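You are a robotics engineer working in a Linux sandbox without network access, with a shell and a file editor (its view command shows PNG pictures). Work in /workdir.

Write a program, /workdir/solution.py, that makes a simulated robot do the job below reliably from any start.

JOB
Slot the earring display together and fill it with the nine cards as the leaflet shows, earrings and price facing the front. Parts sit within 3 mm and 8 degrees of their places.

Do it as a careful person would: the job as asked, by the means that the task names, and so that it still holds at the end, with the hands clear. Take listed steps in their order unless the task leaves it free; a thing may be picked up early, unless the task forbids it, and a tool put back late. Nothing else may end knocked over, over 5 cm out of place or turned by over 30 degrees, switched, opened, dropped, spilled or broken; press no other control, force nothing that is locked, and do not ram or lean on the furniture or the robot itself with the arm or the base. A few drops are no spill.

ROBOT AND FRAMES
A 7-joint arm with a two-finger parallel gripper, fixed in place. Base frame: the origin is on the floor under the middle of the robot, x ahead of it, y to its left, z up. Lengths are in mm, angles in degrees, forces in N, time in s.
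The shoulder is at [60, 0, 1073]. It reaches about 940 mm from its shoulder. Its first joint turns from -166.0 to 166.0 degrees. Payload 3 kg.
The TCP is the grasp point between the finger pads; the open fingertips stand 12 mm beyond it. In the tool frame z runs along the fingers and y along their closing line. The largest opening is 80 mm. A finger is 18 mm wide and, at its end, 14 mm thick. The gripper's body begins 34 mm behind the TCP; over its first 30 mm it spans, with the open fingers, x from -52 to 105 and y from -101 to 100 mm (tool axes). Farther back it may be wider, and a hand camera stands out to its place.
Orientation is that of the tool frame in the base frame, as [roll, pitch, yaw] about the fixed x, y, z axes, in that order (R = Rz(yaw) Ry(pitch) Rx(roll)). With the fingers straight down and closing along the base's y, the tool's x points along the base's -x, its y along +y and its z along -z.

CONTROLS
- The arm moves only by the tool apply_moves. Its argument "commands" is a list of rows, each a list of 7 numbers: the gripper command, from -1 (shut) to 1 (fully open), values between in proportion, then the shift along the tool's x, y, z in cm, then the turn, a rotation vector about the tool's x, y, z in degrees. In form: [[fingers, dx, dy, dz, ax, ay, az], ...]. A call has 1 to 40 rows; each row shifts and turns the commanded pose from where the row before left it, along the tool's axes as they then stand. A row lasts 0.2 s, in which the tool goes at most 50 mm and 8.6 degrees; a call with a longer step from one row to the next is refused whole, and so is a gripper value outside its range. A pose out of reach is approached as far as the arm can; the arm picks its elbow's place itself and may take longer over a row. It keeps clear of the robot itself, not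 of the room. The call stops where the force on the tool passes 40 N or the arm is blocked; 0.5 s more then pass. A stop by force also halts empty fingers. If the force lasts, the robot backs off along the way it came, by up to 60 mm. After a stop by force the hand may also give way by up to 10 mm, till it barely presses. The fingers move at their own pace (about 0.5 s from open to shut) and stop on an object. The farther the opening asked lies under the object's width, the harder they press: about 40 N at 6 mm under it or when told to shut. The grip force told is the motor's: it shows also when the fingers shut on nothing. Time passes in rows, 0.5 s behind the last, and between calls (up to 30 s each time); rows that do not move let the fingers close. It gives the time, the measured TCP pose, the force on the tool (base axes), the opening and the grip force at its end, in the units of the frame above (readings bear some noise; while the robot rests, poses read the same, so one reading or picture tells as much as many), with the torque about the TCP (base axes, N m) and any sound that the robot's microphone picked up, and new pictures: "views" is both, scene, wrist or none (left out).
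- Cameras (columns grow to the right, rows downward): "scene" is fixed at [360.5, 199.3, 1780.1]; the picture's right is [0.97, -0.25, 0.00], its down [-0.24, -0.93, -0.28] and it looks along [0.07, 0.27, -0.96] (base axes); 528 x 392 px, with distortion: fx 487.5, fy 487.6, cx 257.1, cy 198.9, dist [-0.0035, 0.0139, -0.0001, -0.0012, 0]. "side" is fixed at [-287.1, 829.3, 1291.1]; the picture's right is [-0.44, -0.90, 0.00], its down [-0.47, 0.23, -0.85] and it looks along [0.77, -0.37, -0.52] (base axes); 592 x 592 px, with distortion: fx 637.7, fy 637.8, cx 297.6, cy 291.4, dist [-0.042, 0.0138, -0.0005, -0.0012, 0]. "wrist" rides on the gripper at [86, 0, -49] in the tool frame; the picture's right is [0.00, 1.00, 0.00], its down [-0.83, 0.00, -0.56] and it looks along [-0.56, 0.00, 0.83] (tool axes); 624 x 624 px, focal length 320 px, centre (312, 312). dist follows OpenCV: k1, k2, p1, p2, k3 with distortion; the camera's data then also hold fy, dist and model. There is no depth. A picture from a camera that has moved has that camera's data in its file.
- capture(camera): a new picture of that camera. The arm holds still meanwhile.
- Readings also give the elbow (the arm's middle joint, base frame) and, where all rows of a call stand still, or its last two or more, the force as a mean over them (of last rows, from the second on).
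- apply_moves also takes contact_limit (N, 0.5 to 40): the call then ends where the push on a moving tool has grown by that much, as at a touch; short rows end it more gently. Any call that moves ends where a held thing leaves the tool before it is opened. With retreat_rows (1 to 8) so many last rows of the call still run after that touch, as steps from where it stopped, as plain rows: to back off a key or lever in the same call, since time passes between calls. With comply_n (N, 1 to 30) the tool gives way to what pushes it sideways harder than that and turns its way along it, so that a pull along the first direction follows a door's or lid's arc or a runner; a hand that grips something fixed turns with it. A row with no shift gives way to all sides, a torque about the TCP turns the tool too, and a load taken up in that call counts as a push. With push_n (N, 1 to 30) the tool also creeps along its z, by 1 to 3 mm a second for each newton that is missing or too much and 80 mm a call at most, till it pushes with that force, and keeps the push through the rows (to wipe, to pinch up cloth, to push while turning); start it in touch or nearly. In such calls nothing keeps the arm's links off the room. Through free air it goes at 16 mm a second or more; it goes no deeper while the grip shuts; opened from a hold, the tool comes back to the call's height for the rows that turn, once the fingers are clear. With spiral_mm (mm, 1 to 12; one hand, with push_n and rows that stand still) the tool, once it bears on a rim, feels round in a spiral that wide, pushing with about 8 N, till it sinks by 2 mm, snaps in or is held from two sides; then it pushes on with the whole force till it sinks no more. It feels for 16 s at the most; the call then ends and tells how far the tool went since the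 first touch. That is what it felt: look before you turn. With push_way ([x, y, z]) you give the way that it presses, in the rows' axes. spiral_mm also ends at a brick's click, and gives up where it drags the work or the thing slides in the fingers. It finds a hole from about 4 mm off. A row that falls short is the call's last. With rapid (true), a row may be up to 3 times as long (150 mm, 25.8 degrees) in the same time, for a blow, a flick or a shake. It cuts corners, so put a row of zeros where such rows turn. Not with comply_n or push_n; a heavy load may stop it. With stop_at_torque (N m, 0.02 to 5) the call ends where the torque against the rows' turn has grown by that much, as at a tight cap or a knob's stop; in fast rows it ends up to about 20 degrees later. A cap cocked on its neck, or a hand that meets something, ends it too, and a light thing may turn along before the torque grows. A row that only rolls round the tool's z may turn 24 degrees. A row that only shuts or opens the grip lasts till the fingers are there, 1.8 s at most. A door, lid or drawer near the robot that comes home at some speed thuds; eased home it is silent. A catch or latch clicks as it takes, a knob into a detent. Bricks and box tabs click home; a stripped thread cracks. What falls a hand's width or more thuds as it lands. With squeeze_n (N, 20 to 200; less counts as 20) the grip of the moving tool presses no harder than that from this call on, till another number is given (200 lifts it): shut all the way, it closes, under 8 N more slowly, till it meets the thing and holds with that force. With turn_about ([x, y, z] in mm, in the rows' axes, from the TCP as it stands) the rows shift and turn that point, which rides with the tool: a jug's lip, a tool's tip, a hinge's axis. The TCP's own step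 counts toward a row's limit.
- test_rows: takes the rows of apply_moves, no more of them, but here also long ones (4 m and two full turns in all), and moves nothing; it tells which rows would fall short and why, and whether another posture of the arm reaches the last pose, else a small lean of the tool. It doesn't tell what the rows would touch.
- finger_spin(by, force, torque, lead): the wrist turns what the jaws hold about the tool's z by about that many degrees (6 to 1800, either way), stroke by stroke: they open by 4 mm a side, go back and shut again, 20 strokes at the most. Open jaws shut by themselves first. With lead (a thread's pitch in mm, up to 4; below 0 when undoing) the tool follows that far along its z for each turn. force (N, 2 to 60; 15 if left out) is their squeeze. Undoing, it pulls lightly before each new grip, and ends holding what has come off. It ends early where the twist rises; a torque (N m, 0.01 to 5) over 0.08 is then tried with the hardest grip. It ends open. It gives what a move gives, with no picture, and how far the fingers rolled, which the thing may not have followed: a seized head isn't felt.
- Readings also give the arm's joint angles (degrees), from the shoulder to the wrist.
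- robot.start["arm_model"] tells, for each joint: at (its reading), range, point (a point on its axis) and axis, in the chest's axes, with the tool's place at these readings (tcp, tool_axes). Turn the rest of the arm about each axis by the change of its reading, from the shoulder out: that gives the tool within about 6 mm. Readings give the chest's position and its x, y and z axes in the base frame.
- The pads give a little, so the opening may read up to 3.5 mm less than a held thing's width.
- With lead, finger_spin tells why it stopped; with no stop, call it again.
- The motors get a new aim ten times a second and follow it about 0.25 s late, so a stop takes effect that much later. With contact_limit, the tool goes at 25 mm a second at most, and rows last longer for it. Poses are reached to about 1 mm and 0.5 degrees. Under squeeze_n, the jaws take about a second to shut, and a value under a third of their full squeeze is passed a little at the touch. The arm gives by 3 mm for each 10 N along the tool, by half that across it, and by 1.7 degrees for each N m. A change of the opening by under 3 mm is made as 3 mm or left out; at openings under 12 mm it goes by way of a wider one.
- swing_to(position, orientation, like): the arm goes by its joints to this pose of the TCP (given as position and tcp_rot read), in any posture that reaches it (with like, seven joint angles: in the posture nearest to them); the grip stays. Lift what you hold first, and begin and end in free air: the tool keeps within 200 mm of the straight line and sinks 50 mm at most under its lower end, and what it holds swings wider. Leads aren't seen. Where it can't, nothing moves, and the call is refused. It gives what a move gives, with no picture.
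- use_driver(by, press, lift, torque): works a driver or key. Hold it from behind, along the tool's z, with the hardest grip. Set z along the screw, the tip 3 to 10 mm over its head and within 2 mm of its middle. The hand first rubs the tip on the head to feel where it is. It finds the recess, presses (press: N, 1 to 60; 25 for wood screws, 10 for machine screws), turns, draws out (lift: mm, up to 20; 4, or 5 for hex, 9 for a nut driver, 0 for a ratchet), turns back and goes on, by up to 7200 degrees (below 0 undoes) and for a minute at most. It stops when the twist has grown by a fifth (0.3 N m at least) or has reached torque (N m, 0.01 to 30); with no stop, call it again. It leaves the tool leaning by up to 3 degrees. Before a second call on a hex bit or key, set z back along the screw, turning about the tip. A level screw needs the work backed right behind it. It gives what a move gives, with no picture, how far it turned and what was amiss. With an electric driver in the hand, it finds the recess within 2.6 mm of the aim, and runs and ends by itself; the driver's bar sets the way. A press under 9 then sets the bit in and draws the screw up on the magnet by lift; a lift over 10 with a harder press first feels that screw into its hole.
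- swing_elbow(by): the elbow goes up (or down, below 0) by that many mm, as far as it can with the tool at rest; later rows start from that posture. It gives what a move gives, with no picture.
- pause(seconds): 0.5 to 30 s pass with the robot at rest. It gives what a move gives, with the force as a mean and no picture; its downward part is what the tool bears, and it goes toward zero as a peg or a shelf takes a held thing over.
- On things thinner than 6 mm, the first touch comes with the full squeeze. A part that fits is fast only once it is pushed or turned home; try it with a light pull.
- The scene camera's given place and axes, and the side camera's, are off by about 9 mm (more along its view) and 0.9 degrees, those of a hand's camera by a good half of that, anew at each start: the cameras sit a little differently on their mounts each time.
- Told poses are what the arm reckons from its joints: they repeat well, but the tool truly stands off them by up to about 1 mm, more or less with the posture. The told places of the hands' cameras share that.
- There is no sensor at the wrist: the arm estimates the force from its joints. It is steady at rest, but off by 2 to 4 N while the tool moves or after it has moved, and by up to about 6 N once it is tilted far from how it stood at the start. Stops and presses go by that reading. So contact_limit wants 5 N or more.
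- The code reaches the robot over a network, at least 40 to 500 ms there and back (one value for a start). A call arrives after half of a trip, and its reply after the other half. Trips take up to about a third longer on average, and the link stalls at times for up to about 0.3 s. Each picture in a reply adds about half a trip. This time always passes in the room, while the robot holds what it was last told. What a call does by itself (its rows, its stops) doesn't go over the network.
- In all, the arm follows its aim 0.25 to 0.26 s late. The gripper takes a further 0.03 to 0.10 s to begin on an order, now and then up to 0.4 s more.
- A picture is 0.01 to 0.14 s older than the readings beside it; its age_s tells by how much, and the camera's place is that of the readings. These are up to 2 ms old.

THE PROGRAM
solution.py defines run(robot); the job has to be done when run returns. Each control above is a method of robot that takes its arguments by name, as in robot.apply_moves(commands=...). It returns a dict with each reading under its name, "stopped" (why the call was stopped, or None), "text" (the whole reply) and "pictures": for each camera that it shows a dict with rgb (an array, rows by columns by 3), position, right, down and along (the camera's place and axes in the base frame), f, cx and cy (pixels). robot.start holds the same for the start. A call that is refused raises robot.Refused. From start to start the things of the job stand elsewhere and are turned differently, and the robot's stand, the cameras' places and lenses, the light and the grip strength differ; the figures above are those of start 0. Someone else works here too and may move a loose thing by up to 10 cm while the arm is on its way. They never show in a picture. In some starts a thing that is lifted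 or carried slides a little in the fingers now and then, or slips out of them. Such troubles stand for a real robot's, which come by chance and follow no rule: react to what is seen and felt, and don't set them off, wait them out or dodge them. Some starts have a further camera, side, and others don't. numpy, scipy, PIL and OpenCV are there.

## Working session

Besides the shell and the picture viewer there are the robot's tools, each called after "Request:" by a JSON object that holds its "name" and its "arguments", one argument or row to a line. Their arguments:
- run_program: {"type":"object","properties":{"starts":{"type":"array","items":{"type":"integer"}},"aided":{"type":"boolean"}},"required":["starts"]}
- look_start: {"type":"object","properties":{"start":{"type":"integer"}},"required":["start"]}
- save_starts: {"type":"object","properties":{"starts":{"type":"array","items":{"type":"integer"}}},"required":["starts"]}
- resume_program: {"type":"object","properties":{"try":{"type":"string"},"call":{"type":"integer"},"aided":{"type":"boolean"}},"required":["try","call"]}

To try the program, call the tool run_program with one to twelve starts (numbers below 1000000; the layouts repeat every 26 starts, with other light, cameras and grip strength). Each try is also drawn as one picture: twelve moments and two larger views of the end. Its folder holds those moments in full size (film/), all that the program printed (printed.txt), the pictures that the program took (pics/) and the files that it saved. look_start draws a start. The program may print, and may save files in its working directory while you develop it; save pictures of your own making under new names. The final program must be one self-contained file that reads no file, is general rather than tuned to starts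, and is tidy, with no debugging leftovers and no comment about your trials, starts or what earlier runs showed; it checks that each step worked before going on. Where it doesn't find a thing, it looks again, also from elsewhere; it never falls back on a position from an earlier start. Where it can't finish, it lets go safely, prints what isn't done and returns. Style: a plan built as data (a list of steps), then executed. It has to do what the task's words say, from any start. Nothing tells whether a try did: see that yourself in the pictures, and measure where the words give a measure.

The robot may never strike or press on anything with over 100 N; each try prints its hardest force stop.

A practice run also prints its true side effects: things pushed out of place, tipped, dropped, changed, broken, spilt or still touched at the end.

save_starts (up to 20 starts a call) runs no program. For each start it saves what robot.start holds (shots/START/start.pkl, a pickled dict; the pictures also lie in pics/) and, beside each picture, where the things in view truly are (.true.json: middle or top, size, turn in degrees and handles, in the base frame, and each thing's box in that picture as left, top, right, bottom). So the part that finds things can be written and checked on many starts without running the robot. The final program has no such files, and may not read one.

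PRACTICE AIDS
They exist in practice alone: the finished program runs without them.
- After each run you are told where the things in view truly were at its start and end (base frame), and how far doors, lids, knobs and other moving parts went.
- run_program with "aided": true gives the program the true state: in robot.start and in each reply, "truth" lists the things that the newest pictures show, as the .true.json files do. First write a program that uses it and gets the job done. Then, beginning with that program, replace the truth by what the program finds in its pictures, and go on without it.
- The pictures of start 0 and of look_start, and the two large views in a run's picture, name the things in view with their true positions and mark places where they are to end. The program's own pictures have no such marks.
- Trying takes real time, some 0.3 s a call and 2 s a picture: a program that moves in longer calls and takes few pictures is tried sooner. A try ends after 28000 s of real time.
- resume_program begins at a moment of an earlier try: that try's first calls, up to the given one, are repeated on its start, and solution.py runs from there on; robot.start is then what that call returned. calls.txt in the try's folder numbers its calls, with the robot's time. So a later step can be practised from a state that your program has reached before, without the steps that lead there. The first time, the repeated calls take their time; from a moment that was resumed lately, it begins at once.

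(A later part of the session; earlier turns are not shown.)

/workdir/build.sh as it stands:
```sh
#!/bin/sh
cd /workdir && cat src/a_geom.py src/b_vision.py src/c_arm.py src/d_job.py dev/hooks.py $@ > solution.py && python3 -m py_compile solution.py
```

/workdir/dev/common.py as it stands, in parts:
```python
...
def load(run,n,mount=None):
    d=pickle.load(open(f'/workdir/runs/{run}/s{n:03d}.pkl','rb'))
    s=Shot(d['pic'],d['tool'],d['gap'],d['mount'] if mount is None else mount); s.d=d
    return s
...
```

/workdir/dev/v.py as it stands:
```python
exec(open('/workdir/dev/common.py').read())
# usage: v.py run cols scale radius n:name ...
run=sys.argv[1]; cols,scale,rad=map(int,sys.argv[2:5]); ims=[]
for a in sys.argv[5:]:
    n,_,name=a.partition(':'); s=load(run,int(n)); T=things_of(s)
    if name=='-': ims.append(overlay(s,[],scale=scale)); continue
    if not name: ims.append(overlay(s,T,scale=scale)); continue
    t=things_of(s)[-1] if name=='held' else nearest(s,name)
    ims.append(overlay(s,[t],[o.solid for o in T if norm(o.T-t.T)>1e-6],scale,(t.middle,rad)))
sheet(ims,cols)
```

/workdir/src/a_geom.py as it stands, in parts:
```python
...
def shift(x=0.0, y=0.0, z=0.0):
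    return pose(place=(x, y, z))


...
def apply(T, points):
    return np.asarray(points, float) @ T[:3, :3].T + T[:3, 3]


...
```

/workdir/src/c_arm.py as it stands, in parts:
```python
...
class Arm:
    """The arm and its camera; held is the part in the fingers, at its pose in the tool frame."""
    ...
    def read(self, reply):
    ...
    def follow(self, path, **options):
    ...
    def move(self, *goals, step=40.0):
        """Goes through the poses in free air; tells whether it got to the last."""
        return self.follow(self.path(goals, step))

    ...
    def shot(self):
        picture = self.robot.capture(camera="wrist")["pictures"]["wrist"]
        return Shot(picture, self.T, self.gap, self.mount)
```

```bash
cd /workdir && ./lg.sh '023_*' "card" | cut -c1-2600
```

```text
## 023_start0
[s36 c140] == pink card of the front row grasp (0.0 -0.0 67.5) (-0.0 0.0 -1.0) 3.22 17 0 [s38 c144] look (199.4 -5.2 -0.2) (1.9 -0.0 -0.2) 1.00 grip 0.70 (0.1 0.3 -0.3) (0.9 1.8 -1.0) [s39 c151] in hand (-0.1 0.2 -0.1) (-0.1 0.0 0.0) 0.93 0.93 DROP pink card of the front row 0.25 (177.7 -7.7 89.8) [s39 c153] MISHAP the pink card slipped out of the fingers track (0.1 -0.0 0.3) (0.0 -0.0 -0.0) 1.00 [s45 c166] look (-69.2 -26.8 35.3) (-0.8 -0.0 0.1) 0.00 [s46 c168] look (-69.2 -27.0 35.9) (-0.5 0.1 -0.1) 0.00 [s47 c170] look (-69.5 -27.2 36.0) (-0.8 0.0 0.0) 0.00 check 1.31 0.83 0.00 search (121.2 -16.0) 4 (198.5 -7.9 36.5) 0.49 stray (-0.0 0.0 36.0) 0.00 grasp (0.0 -0.0 67.5) (-0.0 0.0 -1.0) 4.13 17 0 [s53 c183] look (200.1 -5.3 0.4) (-2.9 0.0 -0.3) 0.23 [s54 c185] look (196.7 -5.8 1.2) (3.8 -0.0 -1.1) 0.34 [s55 c187] look (205.1 -10.2 0.4) (-3.8 0.1 -2.8) 0.44 [s55 c187] MISHAP the pink card is not where it was track (-0.2 -0.2 0.2) (0.0 -0.0 0.0) 0.99 [s61 c200] look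 (-69.3 -26.7 34.9) (-0.6 0.0 0.2) 0.00 [s62 c202] look (-69.1 -27.8 36.2) (-1.2 -0.4 0.0) 0.00 [s63 c204] look (-69.4 -27.0 36.0) (-0.6 -0.4 -0.2) 0.00 check 1.14 0.74 0.00 search (198.5 -8.1) 4 (182.5 -10.1 36.2) 0.20 stray (-0.0 0.0 36.0) 0.00 grasp (0.0 -0.0 67.5) (-0.0 0.0 -1.0) 4.30 17 0 [s69 c218] look (199.3 45.0 -0.0) (1.0 -0.0 -0.0) 1.00 grip 0.70 (0.4 -0.1 0.1) (0.5 0.8 0.9) [s70 c225] in hand (-0.0 0.1 -0.1) (-0.2 -0.0 -0.1) 0.92 0.92 [s71 c227] in hand (-0.1 0.2 -0.0) (-0.0 0.1 -0.0) 0.90 0.90 track (0.2 0.0 -0.1) (-0.0 -0.0 -0.0) 1.00 support (-0.1 0.1 0.2) (-0.0 0.0 -0.0) 0.99 in (0.0 0.0) (0.1 -0.9 5.1) home 0 -1.74 (-1.3 -0.2 -0.6) track (0.1 0.1 -0.1) (-0.0 -0.0 0.0) 1.00 [s74 c245] look (-70.9 -26.4 35.0) (5.0 -0.1 -0.0) 1.00 check 1.52 5.00 1.00
[s74 c245] == teal card of the front row grasp (0.0 -0.0 67.5) (-0.0 0.0 -1.0) 5.14 17 0 [s76 c249] look (274.8 -5.2 -0.0) (0.1 -0.0 -0.3) 1.00 grip 0.70 (-0.1 0.3 -0.5) (0.3 1.7 1.1) [s77 c255] in hand (0.1 -0.1 0.1) (-0.1 -0.0 -0.1) 0.83 0.83 DROP teal card of the front row 0.46 (194.4 -11.6 129.3) [s77 c257] MISHAP the teal card slipped out of the fingers track (-0.0 -0.1 0.3) (0.1 -0.0 0.0) 1.00 [s83 c270] look (0.6 -25.9 36.0) (0.2 -0.2 -0.3) 0.00 [s84 c272] look (0.5 -25.9 36.1) (0.1 0.2 -0.3) 0.00 [s85 c274] look (0.7 -26.1 36.1) (-0.2 0.0 -0.3) 0.00 check 0.72 0.40 0.00 search (117.6 -19.8) 4 (0.0 0.0 36.0) 0.00 stray (264.7 -0.5 15.4) 0.78 [s92 c288] look (265.7 35.5 15.4) (0.3 -0.0 0.0) 0.98 lies (264.8 -0.5 15.4) (0.0 -0.0 1.0) (-0.0 -1.0 -0.0) 0.98 grasp (-17.4 9.8 64.0) (0.3 -0.9 -0.0) 19.99 26.42 19.00    reply: stopped in row 2: the force on the tool passed its limit at 48 N (the readings are from after the stop); the commanded pose is now the measu grip 10.40 (-2.2 -0.7 -5.3) (-2.2 -0.7 11.0)    reply: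 stopped in row 9: the force on the tool passed its limit at 72 N (the readings are from after the stop); the commanded pose is now the measu lifted False 0.40 34.40 [s92 c300] MISHAP the teal card did not lift track (0.1 0.1 0.2) (0.0 -0.0 -0.0) 1.00 [s98 c313] look (0.3 -26.2 37.5) (0.5 0.1 0.1) 0.00 [s99 c315] look (0.3 -25.9 37.0) (0.8 0.1 0.0) 0.00 [s100 c317] look (0.4 -25.7 35.8) (0.5 -0.5 -0.2) 0.00 check 0.63 0.77 0.00 search (255.9 -26.7) 4 (248.2 -9.1 35.8) 0.20 stray (264.9 0.3 15.3) 0.87 [s107 c332] look (279.9 -32.0 15.1) (0.0 0.1 -0.1) 0.93 lies (264.8 0.7 15.2) (0.0 -0.0 1.0) (0.4 -0.9 -0.0) 0.93 grasp (0.0 -0.0 67.5) (-0.0 0.0 -1.0) 0.40 17 0 [s109 c336] look (274.6 45.1 -0.1) (-1.2 -0.0 -0.1) 0.98 grip 0.70 (0.1 0.4 0.3) (-1.5 -1.1 1.1) [s110 c342] in hand (-0.1 0.1 -0.1) (0.1 0.1 -0.0) 0.87 0.87 [s111 c344] in hand (-0.1 0.6 -0.1) (0.3 0.1 0.1) 0.83 0.83 track (-0.3 0.1 0.0) (0.1 -0.1 0.0) 0.99 support (0.2 -0.4 0.2) (0.0 -0.0 0.2) 1.00 in (0.0 0.0) (-0.1 0.0 3.1) home 0 0.22 (-0.6 0.3 -0.8) track (-0.1 0.3 0.2) (0.0 -0.0 -0.0) 0.98 [s114 c362] look (0.1 -26.1 34.4) (4.8 -0.1 -0.4) 1.00 check 1.42 4.78 1.00
[s114 c362] == black card of the front row grasp (0.0 -0.0 67.5) (-0.0 0.0 -1.0) 5.55 17 0 [s116 c366] look (350.8 -5.2 -0.4) (-0.3 -0.0 0.1) 0.96 grip 0.70 (-0.0 -0.1 -0.2) (0.2 0.4 0.9) [s117 c372] in hand (0.2 0.0 0.1) (-0.1 -0.1 -0.1) 0.94 0.94    reply: None ["t: 835.6\nposition: [609.7, 304.7, 956.3]\ntcp_rot: [-176.7, -0.2, -44.8]\nwrist_force: [-0.8, -0.3, -0.8]\nmean force: [-0.98, 0.04, DROP black card of the front row 0.34 (307.4 -8.2 129.4) [s117 c374] MISHAP the black card slipped out of the fingers track (0.2 -0.5 0.1) (0.1 -0.0 0.0) 1.00 [s123 c387] look (69.7 -26.1 36.9) (-1.1 -0.3 0.2) 0.02 [s124 c389] look (70.5 -27.4 36.8) (-0.6 0.1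 -0.1) 0.00 [s125 c391] look (70.3 -27.5 35.2) (-0.9 0.1 0.1) 0.01 check 1.34 0.91 0.01 search (246.3 -16.9) 4 (312.3 -35.0 35.6) 0.18 stray (335.8 -27.1 45.2) 0.84 [s132 c406] look (323.1 -9.7 16.3) (-0.1 -0.0 0.0) 0.89 lies (336.1 -27.1 44.9) (0.0 0.9 0.5) (0.4 -0.5 0.8) 0.89 grasp (0.0 -0.0 67.5) (-0.0 0.0 -1.0) 37.16 17 0 grip 0.70 (0.3 -0.0 0.2) (1.5 0.3 1.5) lifted True 0.70 62.10 [s133 c413] in hand (0.1 0.2 0.1) (-0.2 -0.1 -0.1) 0.95 0.95 [s134 c416] in hand (-0.2 0.1 -0.2) (0.1 0.1 -0.0) 0.83 0.83 track (0.5 0.4 -0.3) (-0.0 -0.0 -0.0) 1.00 support (0.0 0.3 -0.1) (-0.0 0.0 -0.1) 0.98 in (0.0 0.0) (0.2 -0.0 3.5) home 0 0.79 (0.6 0.2 -0.7) track (-0.6 0.0 0.1) (-0.0 -0.0 0.0) 1.00 [s138 c431] look (71.5 -25.8 34.4) (4.9 -0.2 -0.3) 0.99 check 1.38 4.90 0.99 PHOTO
## 023_start32
[s43 c164] == pink card of the front row grasp (0.0 -0.0 67.5) (-0.0 0.0 -1.0) 2.36 17 0 [s45 c168] look (199.6 -5.0 0.3) (3.0 0.0 -0.1) 1.00 grip 0.90 (-0.0 0.7 0.2) (-0.2 0.4 0.0) [s46 c174] in hand (-0.0 -0.5 -0.1) (0.1 -0.0 0.0) 0.92 0.92 DROP pink card of the front row 0.42 (120.3 -11.4 90.0) [s46 c176] MISHAP the pink card slipped out of the fingers track (-0.0 0.1 0.0) (0.0 -0.0 0.0) 0.98 [s52 c189] look (-70.7 -26.8 35.9) (-0.3 -0.0 0.0) 0.00 [s53 c191] look (-70.6 -27.6 35.4) (-1.0 0.1 0.1) 0.00 [s54 c193] look (-70.7 -27.8 34.6) (-1.3 0.1 -0.1) 0.00 check 1.55 1.28 0.00 search (45.7 -20.5) 4 (162.1 -70.8 35.9) 0.18 stray (186.7 -59.9 6.7) 0.98 [s61 c208] look (159.8 -36.6 4.1) (0.5 0.0 0.3) 1.00 lies (187.1 -59.9 6.4) (-0.1 -0.0 1.0) (0.8 -0.6 0.1) 1.00 grasp (0.0 -0.0 67.5) (-0.0 0.0 -1.0) 4.19 17 0 [s63 c212] look (199.5 44.7 -0.1) (1.0 0.0 -0.1) 1.00 grip 0.90 (-0.0 0.0 -0.1) (-0.9 0.1 0.9) [s64 c218] in hand (0.1 -0.2 0.0) (0.2 -0.0 0.0) 0.91 0.91 [s65 c220] in hand (0.0 -0.7 -0.0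) (-0.0 -0.0 -0.0) 0.92 0.92 track (0.0 0.1 0.2) (-0.0 0.0 -0.0) 1.00 support (-0.2 0.3 0.2) (-0.0 -0.0 -0.0) 1.00 in (0.0 0.0) (0.6 0.2 3.5) home 0 -1.37 (-0.7 0.9 -0.6) track (0.1 0.1 -0.0) (-0.0 0.0 -0.0) 0.99 [s68 c238] look (-71.2 -26.1 35.3) (5.1 0.1 -0.0) 1.00 check 0.56 5.09 1.00
[s68 c238] == teal card of the front row grasp (0.0 -0.0 67.5) (-0.0 0.0 -1.0) 5.61 17 0 [s70 c242] look (274.9 -5.3 -0.0) (-0.4 -0.0 -0.3) 0.99 grip 0.90 (0.0 0.4 -0.1) (0.7 0.1 -0.7) [s71 c248] in hand (0.1 -0.2 -0.1) (0.3 -0.1 0.1) 0.87 0.87    reply: None ["t: 500.5\nposition: [680.6, 307.3, 955.9]\ntcp_rot: [-176.2, 0.0, -45.3]\nwrist_force: [1.5, 2.8, -1.0]\nmean force: [1.24, 2.41, -1. DROP teal card of the front row 0.32 (252.8 -6.5 129.4) [s71 c250] MISHAP the teal card slipped out of the fingers track (-0.2 -0.2 0.2) (-0.0 -0.0 0.0) 0.99 grasp (0.0 -0.0 67.5) (-0.0 0.0 -1.0) 4.60 17 0 [s77 c263] look (276.2 -5.5 -0.1) (0.4 -0.0 -0.2) 0.98 grip 1.60 (-0.1 0.1 1.1) (2.0 1.8 0.8) [s78 c269] in hand (0.2 -0.2 0.0) (0.2 -0.1 0.2) 0.84 0.84 [s79 c271] in hand (-0.0 -0.3 -0.1) (0.2 0.0 0.0) 0.86 0.86 track (0.1 0.1 0.1) (0.0 -0.0 -0.0) 0.98 support (0.1 0.1 0.1) (-0.0 0.0 -0.0) 1.00 in (0.0 0.0) (0.7 0.1 3.2) home 0 0.33 (0.3 0.8 -1.3) track (-0.3 0.3 0.2) (0.0 -0.0 0.0) 0.98 [s82 c287] look (0.2 -25.8 34.5) (5.2 0.1 -0.2) 0.99 check 1.26 5.17 0.99
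[s82 c287] == black card of the front row grasp (0.0 -0.0 67.5) (-0.0 0.0 -1.0) 5.49 17 0 [s84 c291] look (351.2 -5.1 -0.1) (0.3 -0.1 -0.3) 0.98 grip 1.00 (0.4 0.1 0.1) (2.3 0.3 3.9) [s85 c297] in hand (0.0 0.8 -0.1) (1.2 0.0 0.0) 0.80 0.80    reply: None ["t: 601.8\nposition: [741.5, 247.6, 955.6]\ntcp_rot: [-175.5, -0.3, -45.1]\nwrist_force: [0.5, 0.5, -0.8]\nmean force: [0.57, 0.72, -0 DROP black card of the front row 0.27 (330.3 -7.4 128.9) [s85 c299] MISHAP the black card slipped out of the fingers track (0.4 -0.2 0.4) (0.1 -0.0 0.0) 0.99 [s91 c312] look (69.0 -26.1 34.8) (1.3 -0.0 -0.1) 0.01 [s92 c314] look (69.0 -26.3 35.8) (-0.0 -0.0 -0.1) 0.01 [s93 c316] look (63.7 -26.1 36.1) (6.7 -1.8 -1.4) 0.06 check 5.71 7.04 0.06 search (279.2 -15.5) 4 (358.6 -6.5 35.9) 0.38 stray (359.6 10.3 31.7) 0.40 grasp (-0.5 0.0 67.5) (0.1 -0.0 -1.0) 7.31 17 0 [s99 c328] look (350.7 44.3 -0.1) (-0.2 -0.1 -0.5) 0.97 grip 1.00 (0.0 0.7 -0.1) (1.0 1.1 1.4) [s100 c334] in hand (0.1 -0.6 -0.1) (0.1 -0.0 0.2) 0.87 0.87 [s101 c336] in hand (-0.1 -0.4 -0.1) (-0.1 0.0 0.2) 0.91 0.91 track (0.2 -0.4 0.1) (-0.0 -0.0 -0.0) 0.99 support (0.7 -0.0 -0.3) (0.0 -0.0 0.1) 0.95 in (0.0 0.0) (0.7 0.1 3.2) home 0 0.03 (-0.5 0.9 -0.8) track (0.0 0.1 0.0) (-0.0 -0.0 -0.0) 0.99 [s104 c354] look (69.5 -25.6 34.3) (5.1 -0.1 -0.4) 0.99 check 1.34 5.13 0.99 PHOTO
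```

```bash
cd /workdir && python3 dev/v.py 023_start0 3 1 300 48:- 53:- 92: 93:- 107: 132: && cp v1.png v2.png && python3 dev/v.py 023_start32 3 1 300 61: 94:- 96:- && python3 -c "
from PIL import Image; import numpy as np
Image.fromarray(np.vstack([np.array(Image.open(f)) for f in ('v2.png','v1.png')])).resize((1500,1500)).save('v1.png')"; sed -n '293,302p' runs/023_start0/replies.txt | cut -c1-520
```

```text
c430 t: 981.9 | position: [479.4, 423.1, 935.1] | tcp_rot: [179.9, -0.3, -75.3] | wrist_force: [-0.2, 1.0, -0.5] | ft_torque: [-0.13, -0.05, 0.11] | finger_gap: 16.7 | grasp_force: 0.1 | joint angles: [30.1, 18.3, 15.8, 116.2, -7.0, 46.6, -54.7] | elbow: [199.8, 107.0, 1348.0] | joints allow a turn about the tool's z of: [180.0, -180.0] | chest position: [-0.1, 0.3, 1072.9] | chest axes: [[1.0, 0.0, 0.0], [0.0, 1.0, 0.0], [0.0, 0.0, 1.0]] | stops so far: 2, the hardest at 72 N
c432 t: 986.7 | position: [362.8, 405.5, 1019.3] | tcp_rot: [180.0, 15.3, -134.8] | wrist_force: [1.2, 1.4, 0.3] | ft_torque: [-0.13, 0.26, -0.05] | finger_gap: 16.7 | grasp_force: 0.1 | joint angles: [32.7, -9.9, 21.1, 142.3, 2.4, 31.9, 6.8] | elbow: [61.8, 36.0, 1398.0] | joints allow a turn about the tool's z of: [140.0, -220.0] | chest position: [-0.1, 0.3, 1072.9] | chest axes: [[1.0, 0.0, 0.0], [0.0, 1.0, 0.0], [0.0, 0.0, 1.0]] | stops so far: 2, the hardest at 72 N
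c433 t: 988.7 | position: [441.0, 427.8, 1008.9] | tcp_rot: [179.9, -10.4, -135.3] | wrist_force: [0.0, -0.4, -0.8] | ft_torque: [0.04, 0.06, 0.13] | finger_gap: 16.7 | grasp_force: 0.0 | joint angles: [30.6, 14.1, 18.8, 108.4, -3.9, 68.5, 6.4] | elbow: [178.2, 100.9, 1360.1] | joints allow a turn about the tool's z of: [110.0, -220.0] | chest position: [-0.1, 0.3, 1072.9] | chest axes: [[1.0, 0.0, 0.0], [0.0, 1.0, 0.0], [0.0, 0.0, 1.0]] | stops so far: 2, the hardest at 72 N
```

View /workdir/v1.png

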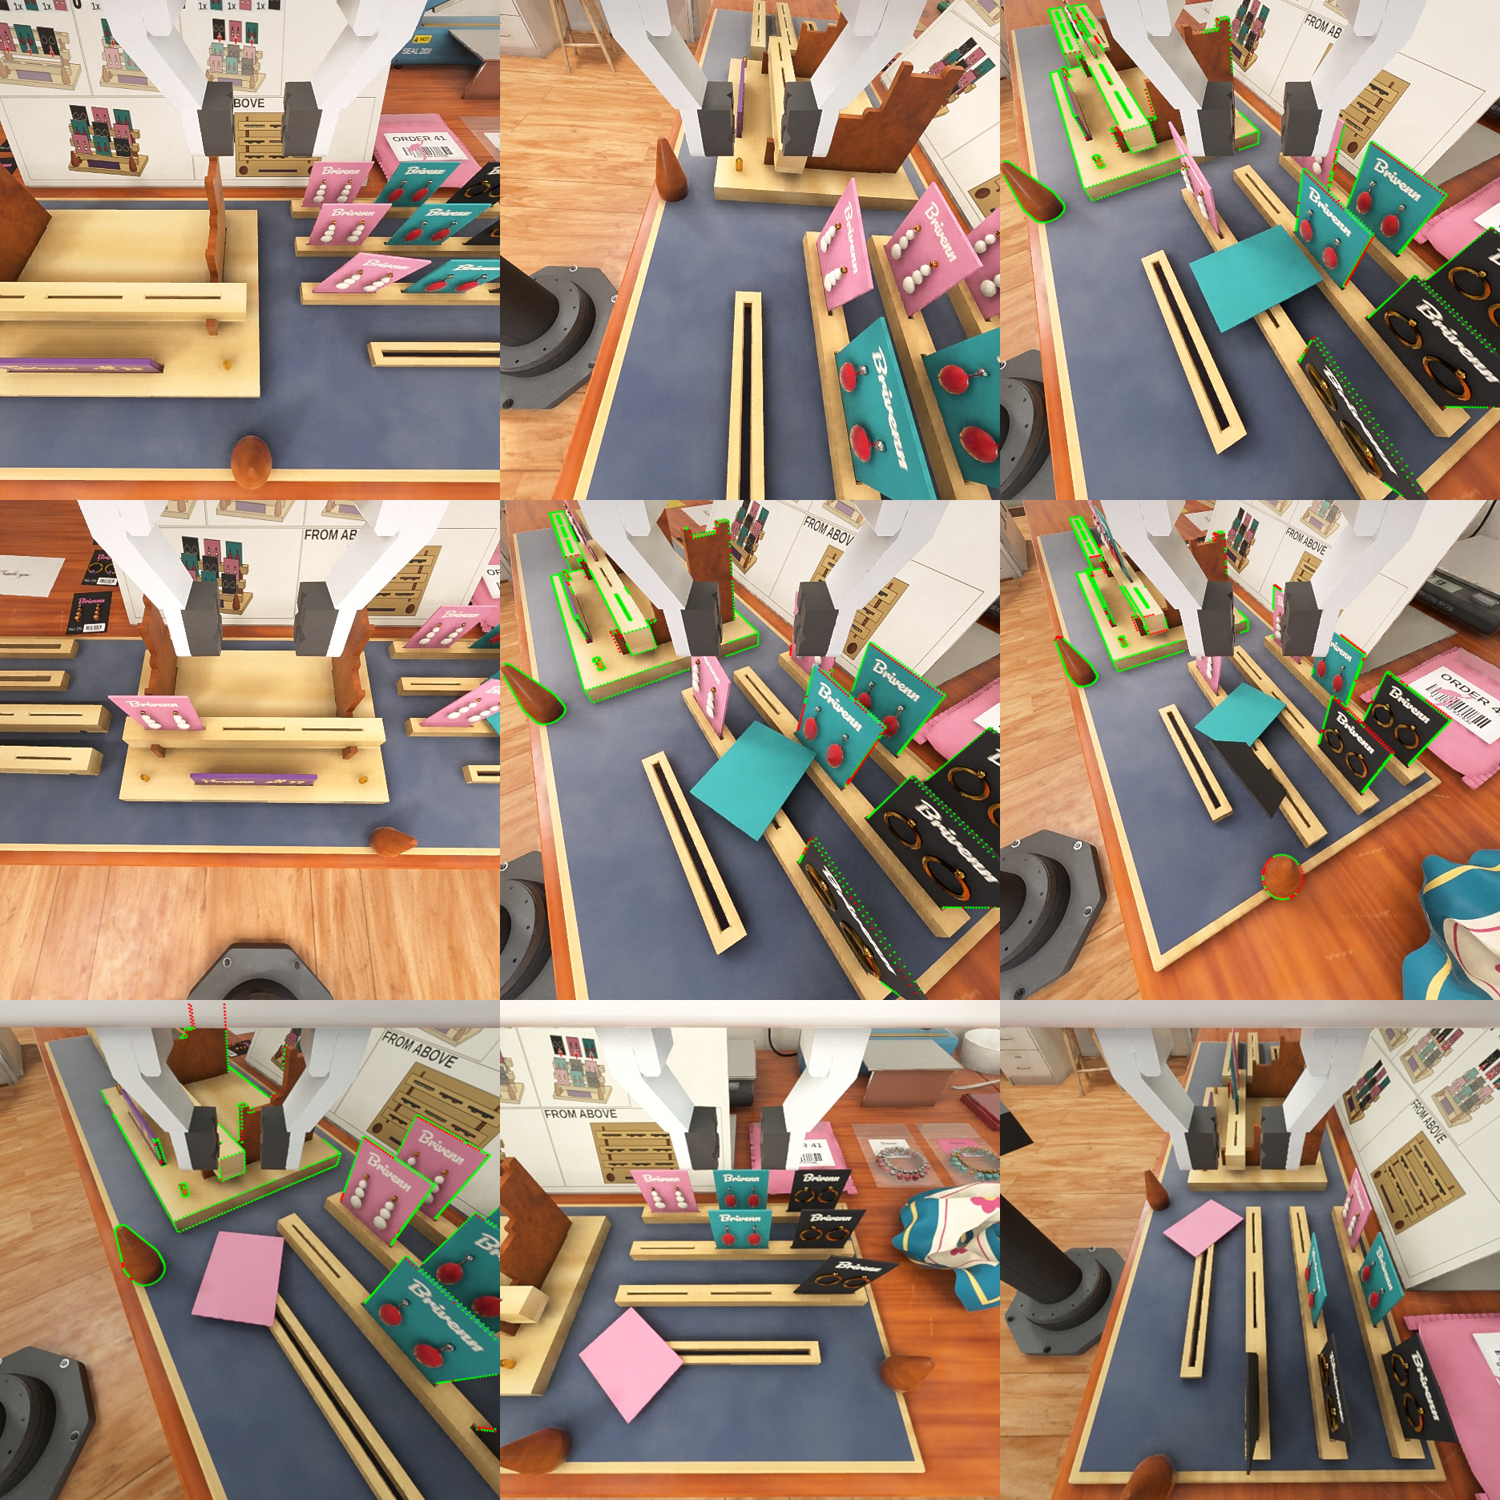

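```bash
cd /workdir && grep -n "^c29[1-9] \|^c300 " runs/023_start0/replies.txt | sed -E 's/joint angles.*stops so far/ stops/; s/ft_torque[^|]*\|//' | cut -c1-420; grep -n "" runs/023_start0/calls.txt | sed -n '288,302p' | cut -c1-200
```

```text
199:c291 t: 656.5 | position: [599.6, 302.2, 801.6] | tcp_rot: [-160.3, 0.6, -136.2] | wrist_force: [-0.6, 0.0, 1.0] |  finger_gap: 26.0 | grasp_force: 0.0 |  stops: 1, the hardest at 48 N
200:c292 t: 657.2 | position: [600.1, 299.7, 796.2] | tcp_rot: [-160.1, 0.2, -136.7] | wrist_force: [-0.8, -0.1, -0.1] |  finger_gap: 26.0 | grasp_force: 0.1 |  stops: 1, the hardest at 48 N
201:c293 t: 658.0 | position: [598.9, 299.8, 795.4] | tcp_rot: [-160.1, 0.2, -136.7] | wrist_force: [-0.4, -0.7, -0.2] |  finger_gap: 26.0 | grasp_force: 0.0 |  stops: 1, the hardest at 48 N
202:c294 t: 658.8 | position: [599.6, 298.6, 795.0] | tcp_rot: [-160.1, 0.2, -136.7] | wrist_force: [-0.1, -0.7, -0.5] |  finger_gap: 26.0 | grasp_force: 0.1 |  stops: 1, the hardest at 48 N
203:c295 t: 659.9 | position: [602.7, 296.5, 783.3] | tcp_rot: [-160.1, 0.2, -136.7] | wrist_force: [-0.9, -0.3, 1.0] |  finger_gap: 26.0 | grasp_force: 0.0 |  stops: 1, the hardest at 48 N
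204:c296 t: 665.5 | position: [603.0, 298.7, 789.4] | tcp_rot: [-159.4, 0.7, -136.3] | wrist_force: [-2.2, -0.7, 11.0] | mean force: [-3.35, -0.82, 10.93] |  finger_gap: 10.4 | grasp_force: 40.4 |  stops: 1, the hardest at 48 N
205:c297 t: 667.8 | position: [603.2, 298.2, 823.8] | tcp_rot: [-159.7, 0.4, -136.4] | wrist_force: [-3.1, -0.6, 4.8] |  finger_gap: 0.4 | grasp_force: 40.0 |  stops: 2, the hardest at 72 N | stopped in row 9: the force on the tool passed its limit at 72 N (the readings are from after the stop); the commanded pose is now the measured one
206:c298 t: 668.9 | position: [603.2, 297.4, 823.8] | tcp_rot: [-159.6, 0.3, -136.5] | wrist_force: [-1.1, -1.0, 2.3] |  finger_gap: 0.4 | grasp_force: 39.4 |  stops: 2, the hardest at 72 N | stopped in row 3: the force on the tool changed by as much as was asked; the commanded pose now lies on the row's line, as far along as the tool got
207:c299 t: 669.9 | position: [603.9, 297.1, 823.2] | tcp_rot: [-159.6, 0.3, -136.5] | wrist_force: [0.3, -0.6, -0.6] | mean force: [0.02, -0.65, 0.17] |  finger_gap: 26.4 | grasp_force: 0.1 |  stops: 2, the hardest at 72 N
208:c300 t: 671.0 | position: [609.7, 290.7, 799.2] | tcp_rot: [-159.6, 0.3, -136.5] | wrist_force: [-0.2, -0.2, 0.2] |  finger_gap: 26.4 | grasp_force: 0.2 |  stops: 2, the hardest at 72 N
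288:288 654.5 s apply_moves
289:289 655.7 s apply_moves
290:290 656.5 s apply_moves
291:291 657.2 s apply_moves
292:292 658.0 s apply_moves
293:293 658.8 s apply_moves
294:294 659.9 s apply_moves
295:295 665.5 s apply_moves
296:296 667.8 s apply_moves
297:297 668.9 s apply_moves
298:298 669.9 s apply_moves
299:299 671.0 s apply_moves
300:300 671.8 s apply_moves
301:301 674.8 s apply_moves
302:302 674.9 s capture
```

```bash
cd /workdir && grep -n "^c28[5-9] \|^c290 " runs/023_start0/replies.txt | sed -E 's/joint angles.*stops so far/ stops/; s/joint angles.*//; s/ft_torque[^|]*\|//' | cut -c1-420; python3 - <<'EOF'
exec(open('/workdir/dev/common.py').read())
s=load('023_start0',92); tray=s.d['state']['tray']
for p in ([599.6,302.2,801.6],[602.7,296.5,783.3],[603.2,298.2,823.8]): print(apply(inv(tray),p))
EOF
```

```text
195:c285 t: 642.2 | position: [634.5, 303.9, 878.1] | tcp_rot: [179.9, 0.0, 164.8] | wrist_force: [0.1, 0.4, 0.3] |  finger_gap: 17.1 | grasp_force: 0.1 | 
196:c287 t: 647.5 | position: [634.8, 303.4, 878.6] | tcp_rot: [179.9, -0.2, -75.0] | wrist_force: [0.7, 0.9, -0.5] |  finger_gap: 17.1 | grasp_force: 0.2 | 
197:c289 t: 654.5 | position: [590.2, 309.4, 831.4] | tcp_rot: [-160.0, 0.4, -136.7] | wrist_force: [-0.2, 0.3, 0.3] |  finger_gap: 26.0 | grasp_force: 0.2 | 
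198:c290 t: 655.7 | position: [598.4, 311.7, 817.2] | tcp_rot: [-161.9, 1.6, -135.7] | wrist_force: [0.1, -1.5, 0.4] |  finger_gap: 26.0 | grasp_force: 0.0 |  stops: 1, the hardest at 48 N | stopped in row 2: the force on the tool passed its limit at 48 N (the readings are from after the stop); the commanded pose is now the measured one
[240.74 -25.79  42.49]
[246.97 -27.62  24.19]
[246.12 -26.07  64.69]
```

```bash
cd /workdir && cat > /tmp/x1.py <<'EOF'

def run(robot):
    arm=Arm(robot); arm.opening=0
    def p(tag): print(tag,round(arm.T[2,3]-759,1),arm.gap,arm.reply['wrist_force'],arm.reply['grasp_force'],(arm.stopped or '')[:70])
    arm.follow([arm.T,arm.T],squeeze_n=20); p('shut')
    T=arm.T
    for k in range(1,14):
        arm.follow([arm.T,shift(z=4*k)@T]); p(k)
    robot.capture(camera='wrist')
EOF
./build.sh /tmp/x1.py
```

```text
(no output)
```

Request:
{"name": "resume_program", "arguments": {
  "try": "023_start0",
  "call": 294,
  "aided": true
}}

```text
start 0: the program ran to its end; ended at 678 s after 15 calls; force stops 1, the hardest at 48 N; side effects: none; picture: runs/024_start0/film.png
truly, at the start (base frame, mm): stepped side middle [289.0, 720.0, 805.0], turned -135.0 degrees; stepped side middle [320.0, 752.0, 805.0], turned -135.0 degrees; slotted rail middle [192.0, 619.0, 769.0], turned -44.0 degrees; pink display card middle [582.0, 343.0, 795.0], turned -45.0 degrees; teal display card middle [636.0, 289.0, 795.0], turned -45.0 degrees; black display card middle [689.0, 236.0, 795.0], turned -45.0 degrees; slotted rail middle [223.0, 651.0, 769.0], turned -46.0 degrees; teal display card middle [671.0, 325.0, 795.0], turned -45.0 degrees; black display card middle [725.0, 271.0, 795.0], turned -45.0 degrees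; pink display card middle [618.0, 378.0, 795.0], turned -45.0 degrees; slotted rail middle [255.0, 682.0, 769.0], turned -45.0 degrees; black display card middle [760.0, 307.0, 795.0], turned -45.0 degrees; pink display card middle [653.0, 414.0, 795.0], turned -45.0 degrees; teal display card middle [707.0, 360.0, 795.0], turned -45.0 degrees; price plaque middle [603.0, 257.0, 776.0], turned -45.0 degrees; ring cone middle [448.0, 322.0, 784.0], turned 126.0 degrees
truly, at the end (base frame, mm): stepped side middle [395.0, 566.0, 809.0], turned -45.0 degrees; stepped side middle [522.0, 438.0, 809.0], turned -45.0 degrees; slotted rail middle [429.0, 472.0, 794.0], turned -45.0 degrees; pink display card middle [588.0, 344.0, 800.0], turned -46.0 degrees; teal display card middle [646.0, 292.0, 773.0], turned -30.0 degrees; black display card middle [688.0, 235.0, 795.0], turned -45.0 degrees; slotted rail middle [223.0, 650.0, 769.0], turned -46.0 degrees; teal display card middle [671.0, 324.0, 795.0], turned -45.0 degrees; black display card middle [724.0, 270.0, 795.0], turned -45.0 degrees; pink display card middle [376.0, 519.0, 830.0], turned -45.0 degrees; slotted rail middle [255.0, 682.0, 769.0], turned -45.0 degrees; black display card middle [759.0, 306.0, 795.0], turned -45.0 degrees; pink display card middle [652.0, 413.0, 795.0], turned -45.0 degrees; teal display card middle [706.0, 359.0, 795.0], turned -45.0 degrees; price plaque middle [400.0, 443.0, 780.0], turned -45.0 degrees; ring cone middle [447.0, 322.0, 784.0], turned 126.0 degrees
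shut 27.4 12.8 [-0.3, 0.1, 6.2] 17.1 
1 31.4 10.0 [0.6, 0.2, 4.1] 17.3 
2 35.0 8.5 [-0.2, 0.1, 3.5] 18.3 
3 38.0 5.6 [0.5, 0.6, 1.3] 18.0 
4 43.1 3.4 [-1.1, -0.3, -0.2] 18.3 
5 47.0 1.9 [-0.1, 0.3, -0.8] 17.2 
6 51.2 0.0 [-0.2, -0.2, -1.3] 30.9 stopped in row 1: the held thing left the tool; the commanded pose is 
7 55.8 0.0 [0.4, -0.4, -1.1] 31.2 
8 58.7 0.0 [0.0, -0.3, -0.5] 31.2 
9 63.6 0.0 [0.1, -0.9, -1.0] 31.4 
10 66.6 0.0 [-0.9, -1.0, -1.4] 31.0 
11 72.4 0.0 [-0.5, -1.0, -1.7] 30.9 
12 75.6 0.0 [0.1, -0.4, -1.7] 31.3 
13 78.7 0.0 [-0.2, 0.7, -1.1] 31.0
```

```bash
cd /workdir && cat > /tmp/x1.py <<'EOF'

def run(robot):
    arm=Arm(robot); arm.opening=0
    def p(tag): print(tag,round(arm.T[2,3]-759,1),arm.gap,arm.reply['wrist_force'],arm.reply['grasp_force'],(arm.stopped or '')[:70])
    T=arm.T
    arm.follow([arm.T,arm.T],squeeze_n=20); p('shut')
    u=T[:3,2]*(1,1,0); u/=norm(u)
    off=np.array([0,0,24.2-15.4])+u*(247-239-5)
    def at(k):
        a=np.radians(70*k)
        return shift(*(47*(1-np.cos(a))*u+(0,0,47*np.sin(a))-off*k))@T
    for k in np.arange(1,11)/10:
        arm.follow([arm.T,at(k)]); p(k)
    arm.follow([arm.T,arm.T],squeeze_n=200); p('hard')
    arm.move(shift(z=30)@arm.T); p('up')
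    arm.shot()
    robot.capture(camera='scene')
Arm.shot=_shot
EOF
./build.sh /tmp/x1.py
```

```text
(no output)
```

Request:
{"name": "resume_program", "arguments": {
  "try": "023_start0",
  "call": 294,
  "aided": true
}}

```text
start 0: the program ran to its end; ended at 678 s after 15 calls; force stops 0; side effects: none; picture: runs/025_start0/film.png
truly, at the start (base frame, mm): stepped side middle [289.0, 720.0, 805.0], turned -135.0 degrees; stepped side middle [320.0, 752.0, 805.0], turned -135.0 degrees; slotted rail middle [192.0, 619.0, 769.0], turned -44.0 degrees; pink display card middle [582.0, 343.0, 795.0], turned -45.0 degrees; teal display card middle [636.0, 289.0, 795.0], turned -45.0 degrees; black display card middle [689.0, 236.0, 795.0], turned -45.0 degrees; slotted rail middle [223.0, 651.0, 769.0], turned -46.0 degrees; teal display card middle [671.0, 325.0, 795.0], turned -45.0 degrees; black display card middle [725.0, 271.0, 795.0], turned -45.0 degrees; pink display card middle [618.0, 378.0, 795.0], turned -45.0 degrees; slotted rail middle [255.0, 682.0, 769.0], turned -45.0 degrees; black display card middle [760.0, 307.0, 795.0], turned -45.0 degrees; pink display card middle [653.0, 414.0, 795.0], turned -45.0 degrees; teal display card middle [707.0, 360.0, 795.0], turned -45.0 degrees; price plaque middle [603.0, 257.0, 776.0], turned -45.0 degrees; ring cone middle [448.0, 322.0, 784.0], turned 126.0 degrees
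truly, at the end (base frame, mm): stepped side middle [396.0, 565.0, 809.0], turned -45.0 degrees; stepped side middle [523.0, 438.0, 809.0], turned -45.0 degrees; slotted rail middle [429.0, 472.0, 794.0], turned -45.0 degrees; pink display card middle [589.0, 344.0, 800.0], turned -46.0 degrees; teal display card middle [647.0, 299.0, 772.0], turned -43.0 degrees; black display card middle [689.0, 235.0, 795.0], turned -45.0 degrees; slotted rail middle [224.0, 650.0, 769.0], turned -46.0 degrees; teal display card middle [672.0, 326.0, 795.0], turned -45.0 degrees; black display card middle [724.0, 270.0, 795.0], turned -45.0 degrees; pink display card middle [376.0, 519.0, 830.0], turned -45.0 degrees; slotted rail middle [255.0, 682.0, 769.0], turned -45.0 degrees; black display card middle [759.0, 306.0, 795.0], turned -45.0 degrees; pink display card middle [652.0, 413.0, 795.0], turned -45.0 degrees; teal display card middle [706.0, 359.0, 795.0], turned -45.0 degrees; price plaque middle [400.0, 443.0, 780.0], turned -45.0 degrees; ring cone middle [448.0, 322.0, 784.0], turned 126.0 degrees
shut 27.4 12.8 [-0.3, 0.1, 6.2] 17.1 
0.1 29.0 10.1 [-2.0, 1.6, 5.0] 18.8 
0.2 32.8 6.2 [-0.2, 0.8, 2.0] 18.7 
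0.3 37.0 4.4 [0.0, -0.4, 1.0] 18.6 
0.4 42.7 2.5 [-1.8, -0.6, 0.9] 19.2 
0.5 46.6 0.0 [-0.1, 0.3, -0.6] 30.7 stopped in row 1: the held thing left the tool; the commanded pose is 
0.6 50.4 0.0 [-0.5, 0.5, -0.7] 30.9 
0.7 53.2 0.0 [1.1, 0.3, -0.9] 31.2 
0.8 56.7 0.0 [0.8, -0.2, -0.4] 30.7 
0.9 57.6 0.0 [-0.3, -0.5, -0.6] 30.7 
1.0 60.7 0.0 [-0.8, -0.3, -1.5] 30.6 
hard 60.5 0.0 [-1.2, -0.2, -1.6] 30.6 
up 89.5 0.0 [0.0, -0.8, -1.3] 31.1
```

```bash
cd /workdir && python3 -c "import mujoco" 2>&1 | tail -1; cat > /tmp/x1.py <<'EOF'

def run(robot):
    arm=Arm(robot); arm.opening=0
    def p(tag): print(tag,round(arm.T[2,3]-759,1),arm.gap,arm.reply['wrist_force'],arm.reply['grasp_force'],(arm.stopped or '')[:70])
    T=arm.T
    u=T[:3,2]*(1,1,0); u/=norm(u)
    off=np.array([0,0,24.2-15.4])+u*(247-239-5)
    def at(k):
        a=np.radians(70*k)
        return shift(*(47*(1-np.cos(a))*u+(0,0,47*np.sin(a))-off*k))@T
    arm.follow([T,T]+[at(k) for k in (.33,.66,1)]+[shift(z=15)@at(1)],squeeze_n=28); p('arc')
    arm.follow([arm.T,arm.T],squeeze_n=200); p('hard')
    arm.move(shift(z=30)@arm.T); p('up')
    r=robot.capture(camera='wrist'); print([t for t in r['truth'] if 'teal' in str(t)][:1], arm.T[:3,3])
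Arm.shot=_shot
EOF
./build.sh /tmp/x1.py
```

```text
(no output)
```

Request:
{"name": "resume_program", "arguments": {
  "try": "023_start0",
  "call": 294,
  "aided": true
}}

```text
start 0: the program ran to its end; ended at 668 s after 4 calls; force stops 0; side effects: ed card01 is still touched; picture: runs/026_start0/film.png
truly, at the start (base frame, mm): stepped side middle [289.0, 720.0, 805.0], turned -135.0 degrees; stepped side middle [320.0, 752.0, 805.0], turned -135.0 degrees; slotted rail middle [192.0, 619.0, 769.0], turned -44.0 degrees; pink display card middle [582.0, 343.0, 795.0], turned -45.0 degrees; teal display card middle [636.0, 289.0, 795.0], turned -45.0 degrees; black display card middle [689.0, 236.0, 795.0], turned -45.0 degrees; slotted rail middle [223.0, 651.0, 769.0], turned -46.0 degrees; teal display card middle [671.0, 325.0, 795.0], turned -45.0 degrees; black display card middle [725.0, 271.0, 795.0], turned -45.0 degrees; pink display card middle [618.0, 378.0, 795.0], turned -45.0 degrees; slotted rail middle [255.0, 682.0, 769.0], turned -45.0 degrees; black display card middle [760.0, 307.0, 795.0], turned -45.0 degrees; pink display card middle [653.0, 414.0, 795.0], turned -45.0 degrees; teal display card middle [707.0, 360.0, 795.0], turned -45.0 degrees; price plaque middle [603.0, 257.0, 776.0], turned -45.0 degrees; ring cone middle [448.0, 322.0, 784.0], turned 126.0 degrees
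truly, at the end (base frame, mm): stepped side middle [395.0, 566.0, 809.0], turned -45.0 degrees; stepped side middle [522.0, 438.0, 809.0], turned -45.0 degrees; slotted rail middle [429.0, 472.0, 794.0], turned -45.0 degrees; pink display card middle [588.0, 344.0, 800.0], turned -46.0 degrees; teal display card middle [649.0, 289.0, 834.0], turned -41.0 degrees; black display card middle [688.0, 235.0, 795.0], turned -45.0 degrees; slotted rail middle [223.0, 650.0, 769.0], turned -46.0 degrees; teal display card middle [671.0, 324.0, 795.0], turned -45.0 degrees; black display card middle [724.0, 270.0, 795.0], turned -45.0 degrees; pink display card middle [376.0, 519.0, 830.0], turned -45.0 degrees; slotted rail middle [255.0, 682.0, 769.0], turned -45.0 degrees; black display card middle [759.0, 306.0, 795.0], turned -45.0 degrees; pink display card middle [652.0, 413.0, 795.0], turned -45.0 degrees; teal display card middle [706.0, 359.0, 795.0], turned -45.0 degrees; price plaque middle [400.0, 443.0, 780.0], turned -45.0 degrees; ring cone middle [447.0, 322.0, 784.0], turned 126.0 degrees
arc 74.6 0.2 [1.1, 0.5, -0.4] 40.1 
hard 74.6 0.2 [1.2, 0.5, -0.4] 40.0 
up 105.6 0.2 [1.2, 0.3, -1.5] 40.5 
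[{'name': 'teal display card', 'centre': [649.0, 289.0, 834.0], 'size': [52.0, 5.0, 72.0], 'yaw': -41.0, 'tilt': 92, 'foot_top_z': [808.0, 861.0]}] [621.2 276.5 864.6]
```

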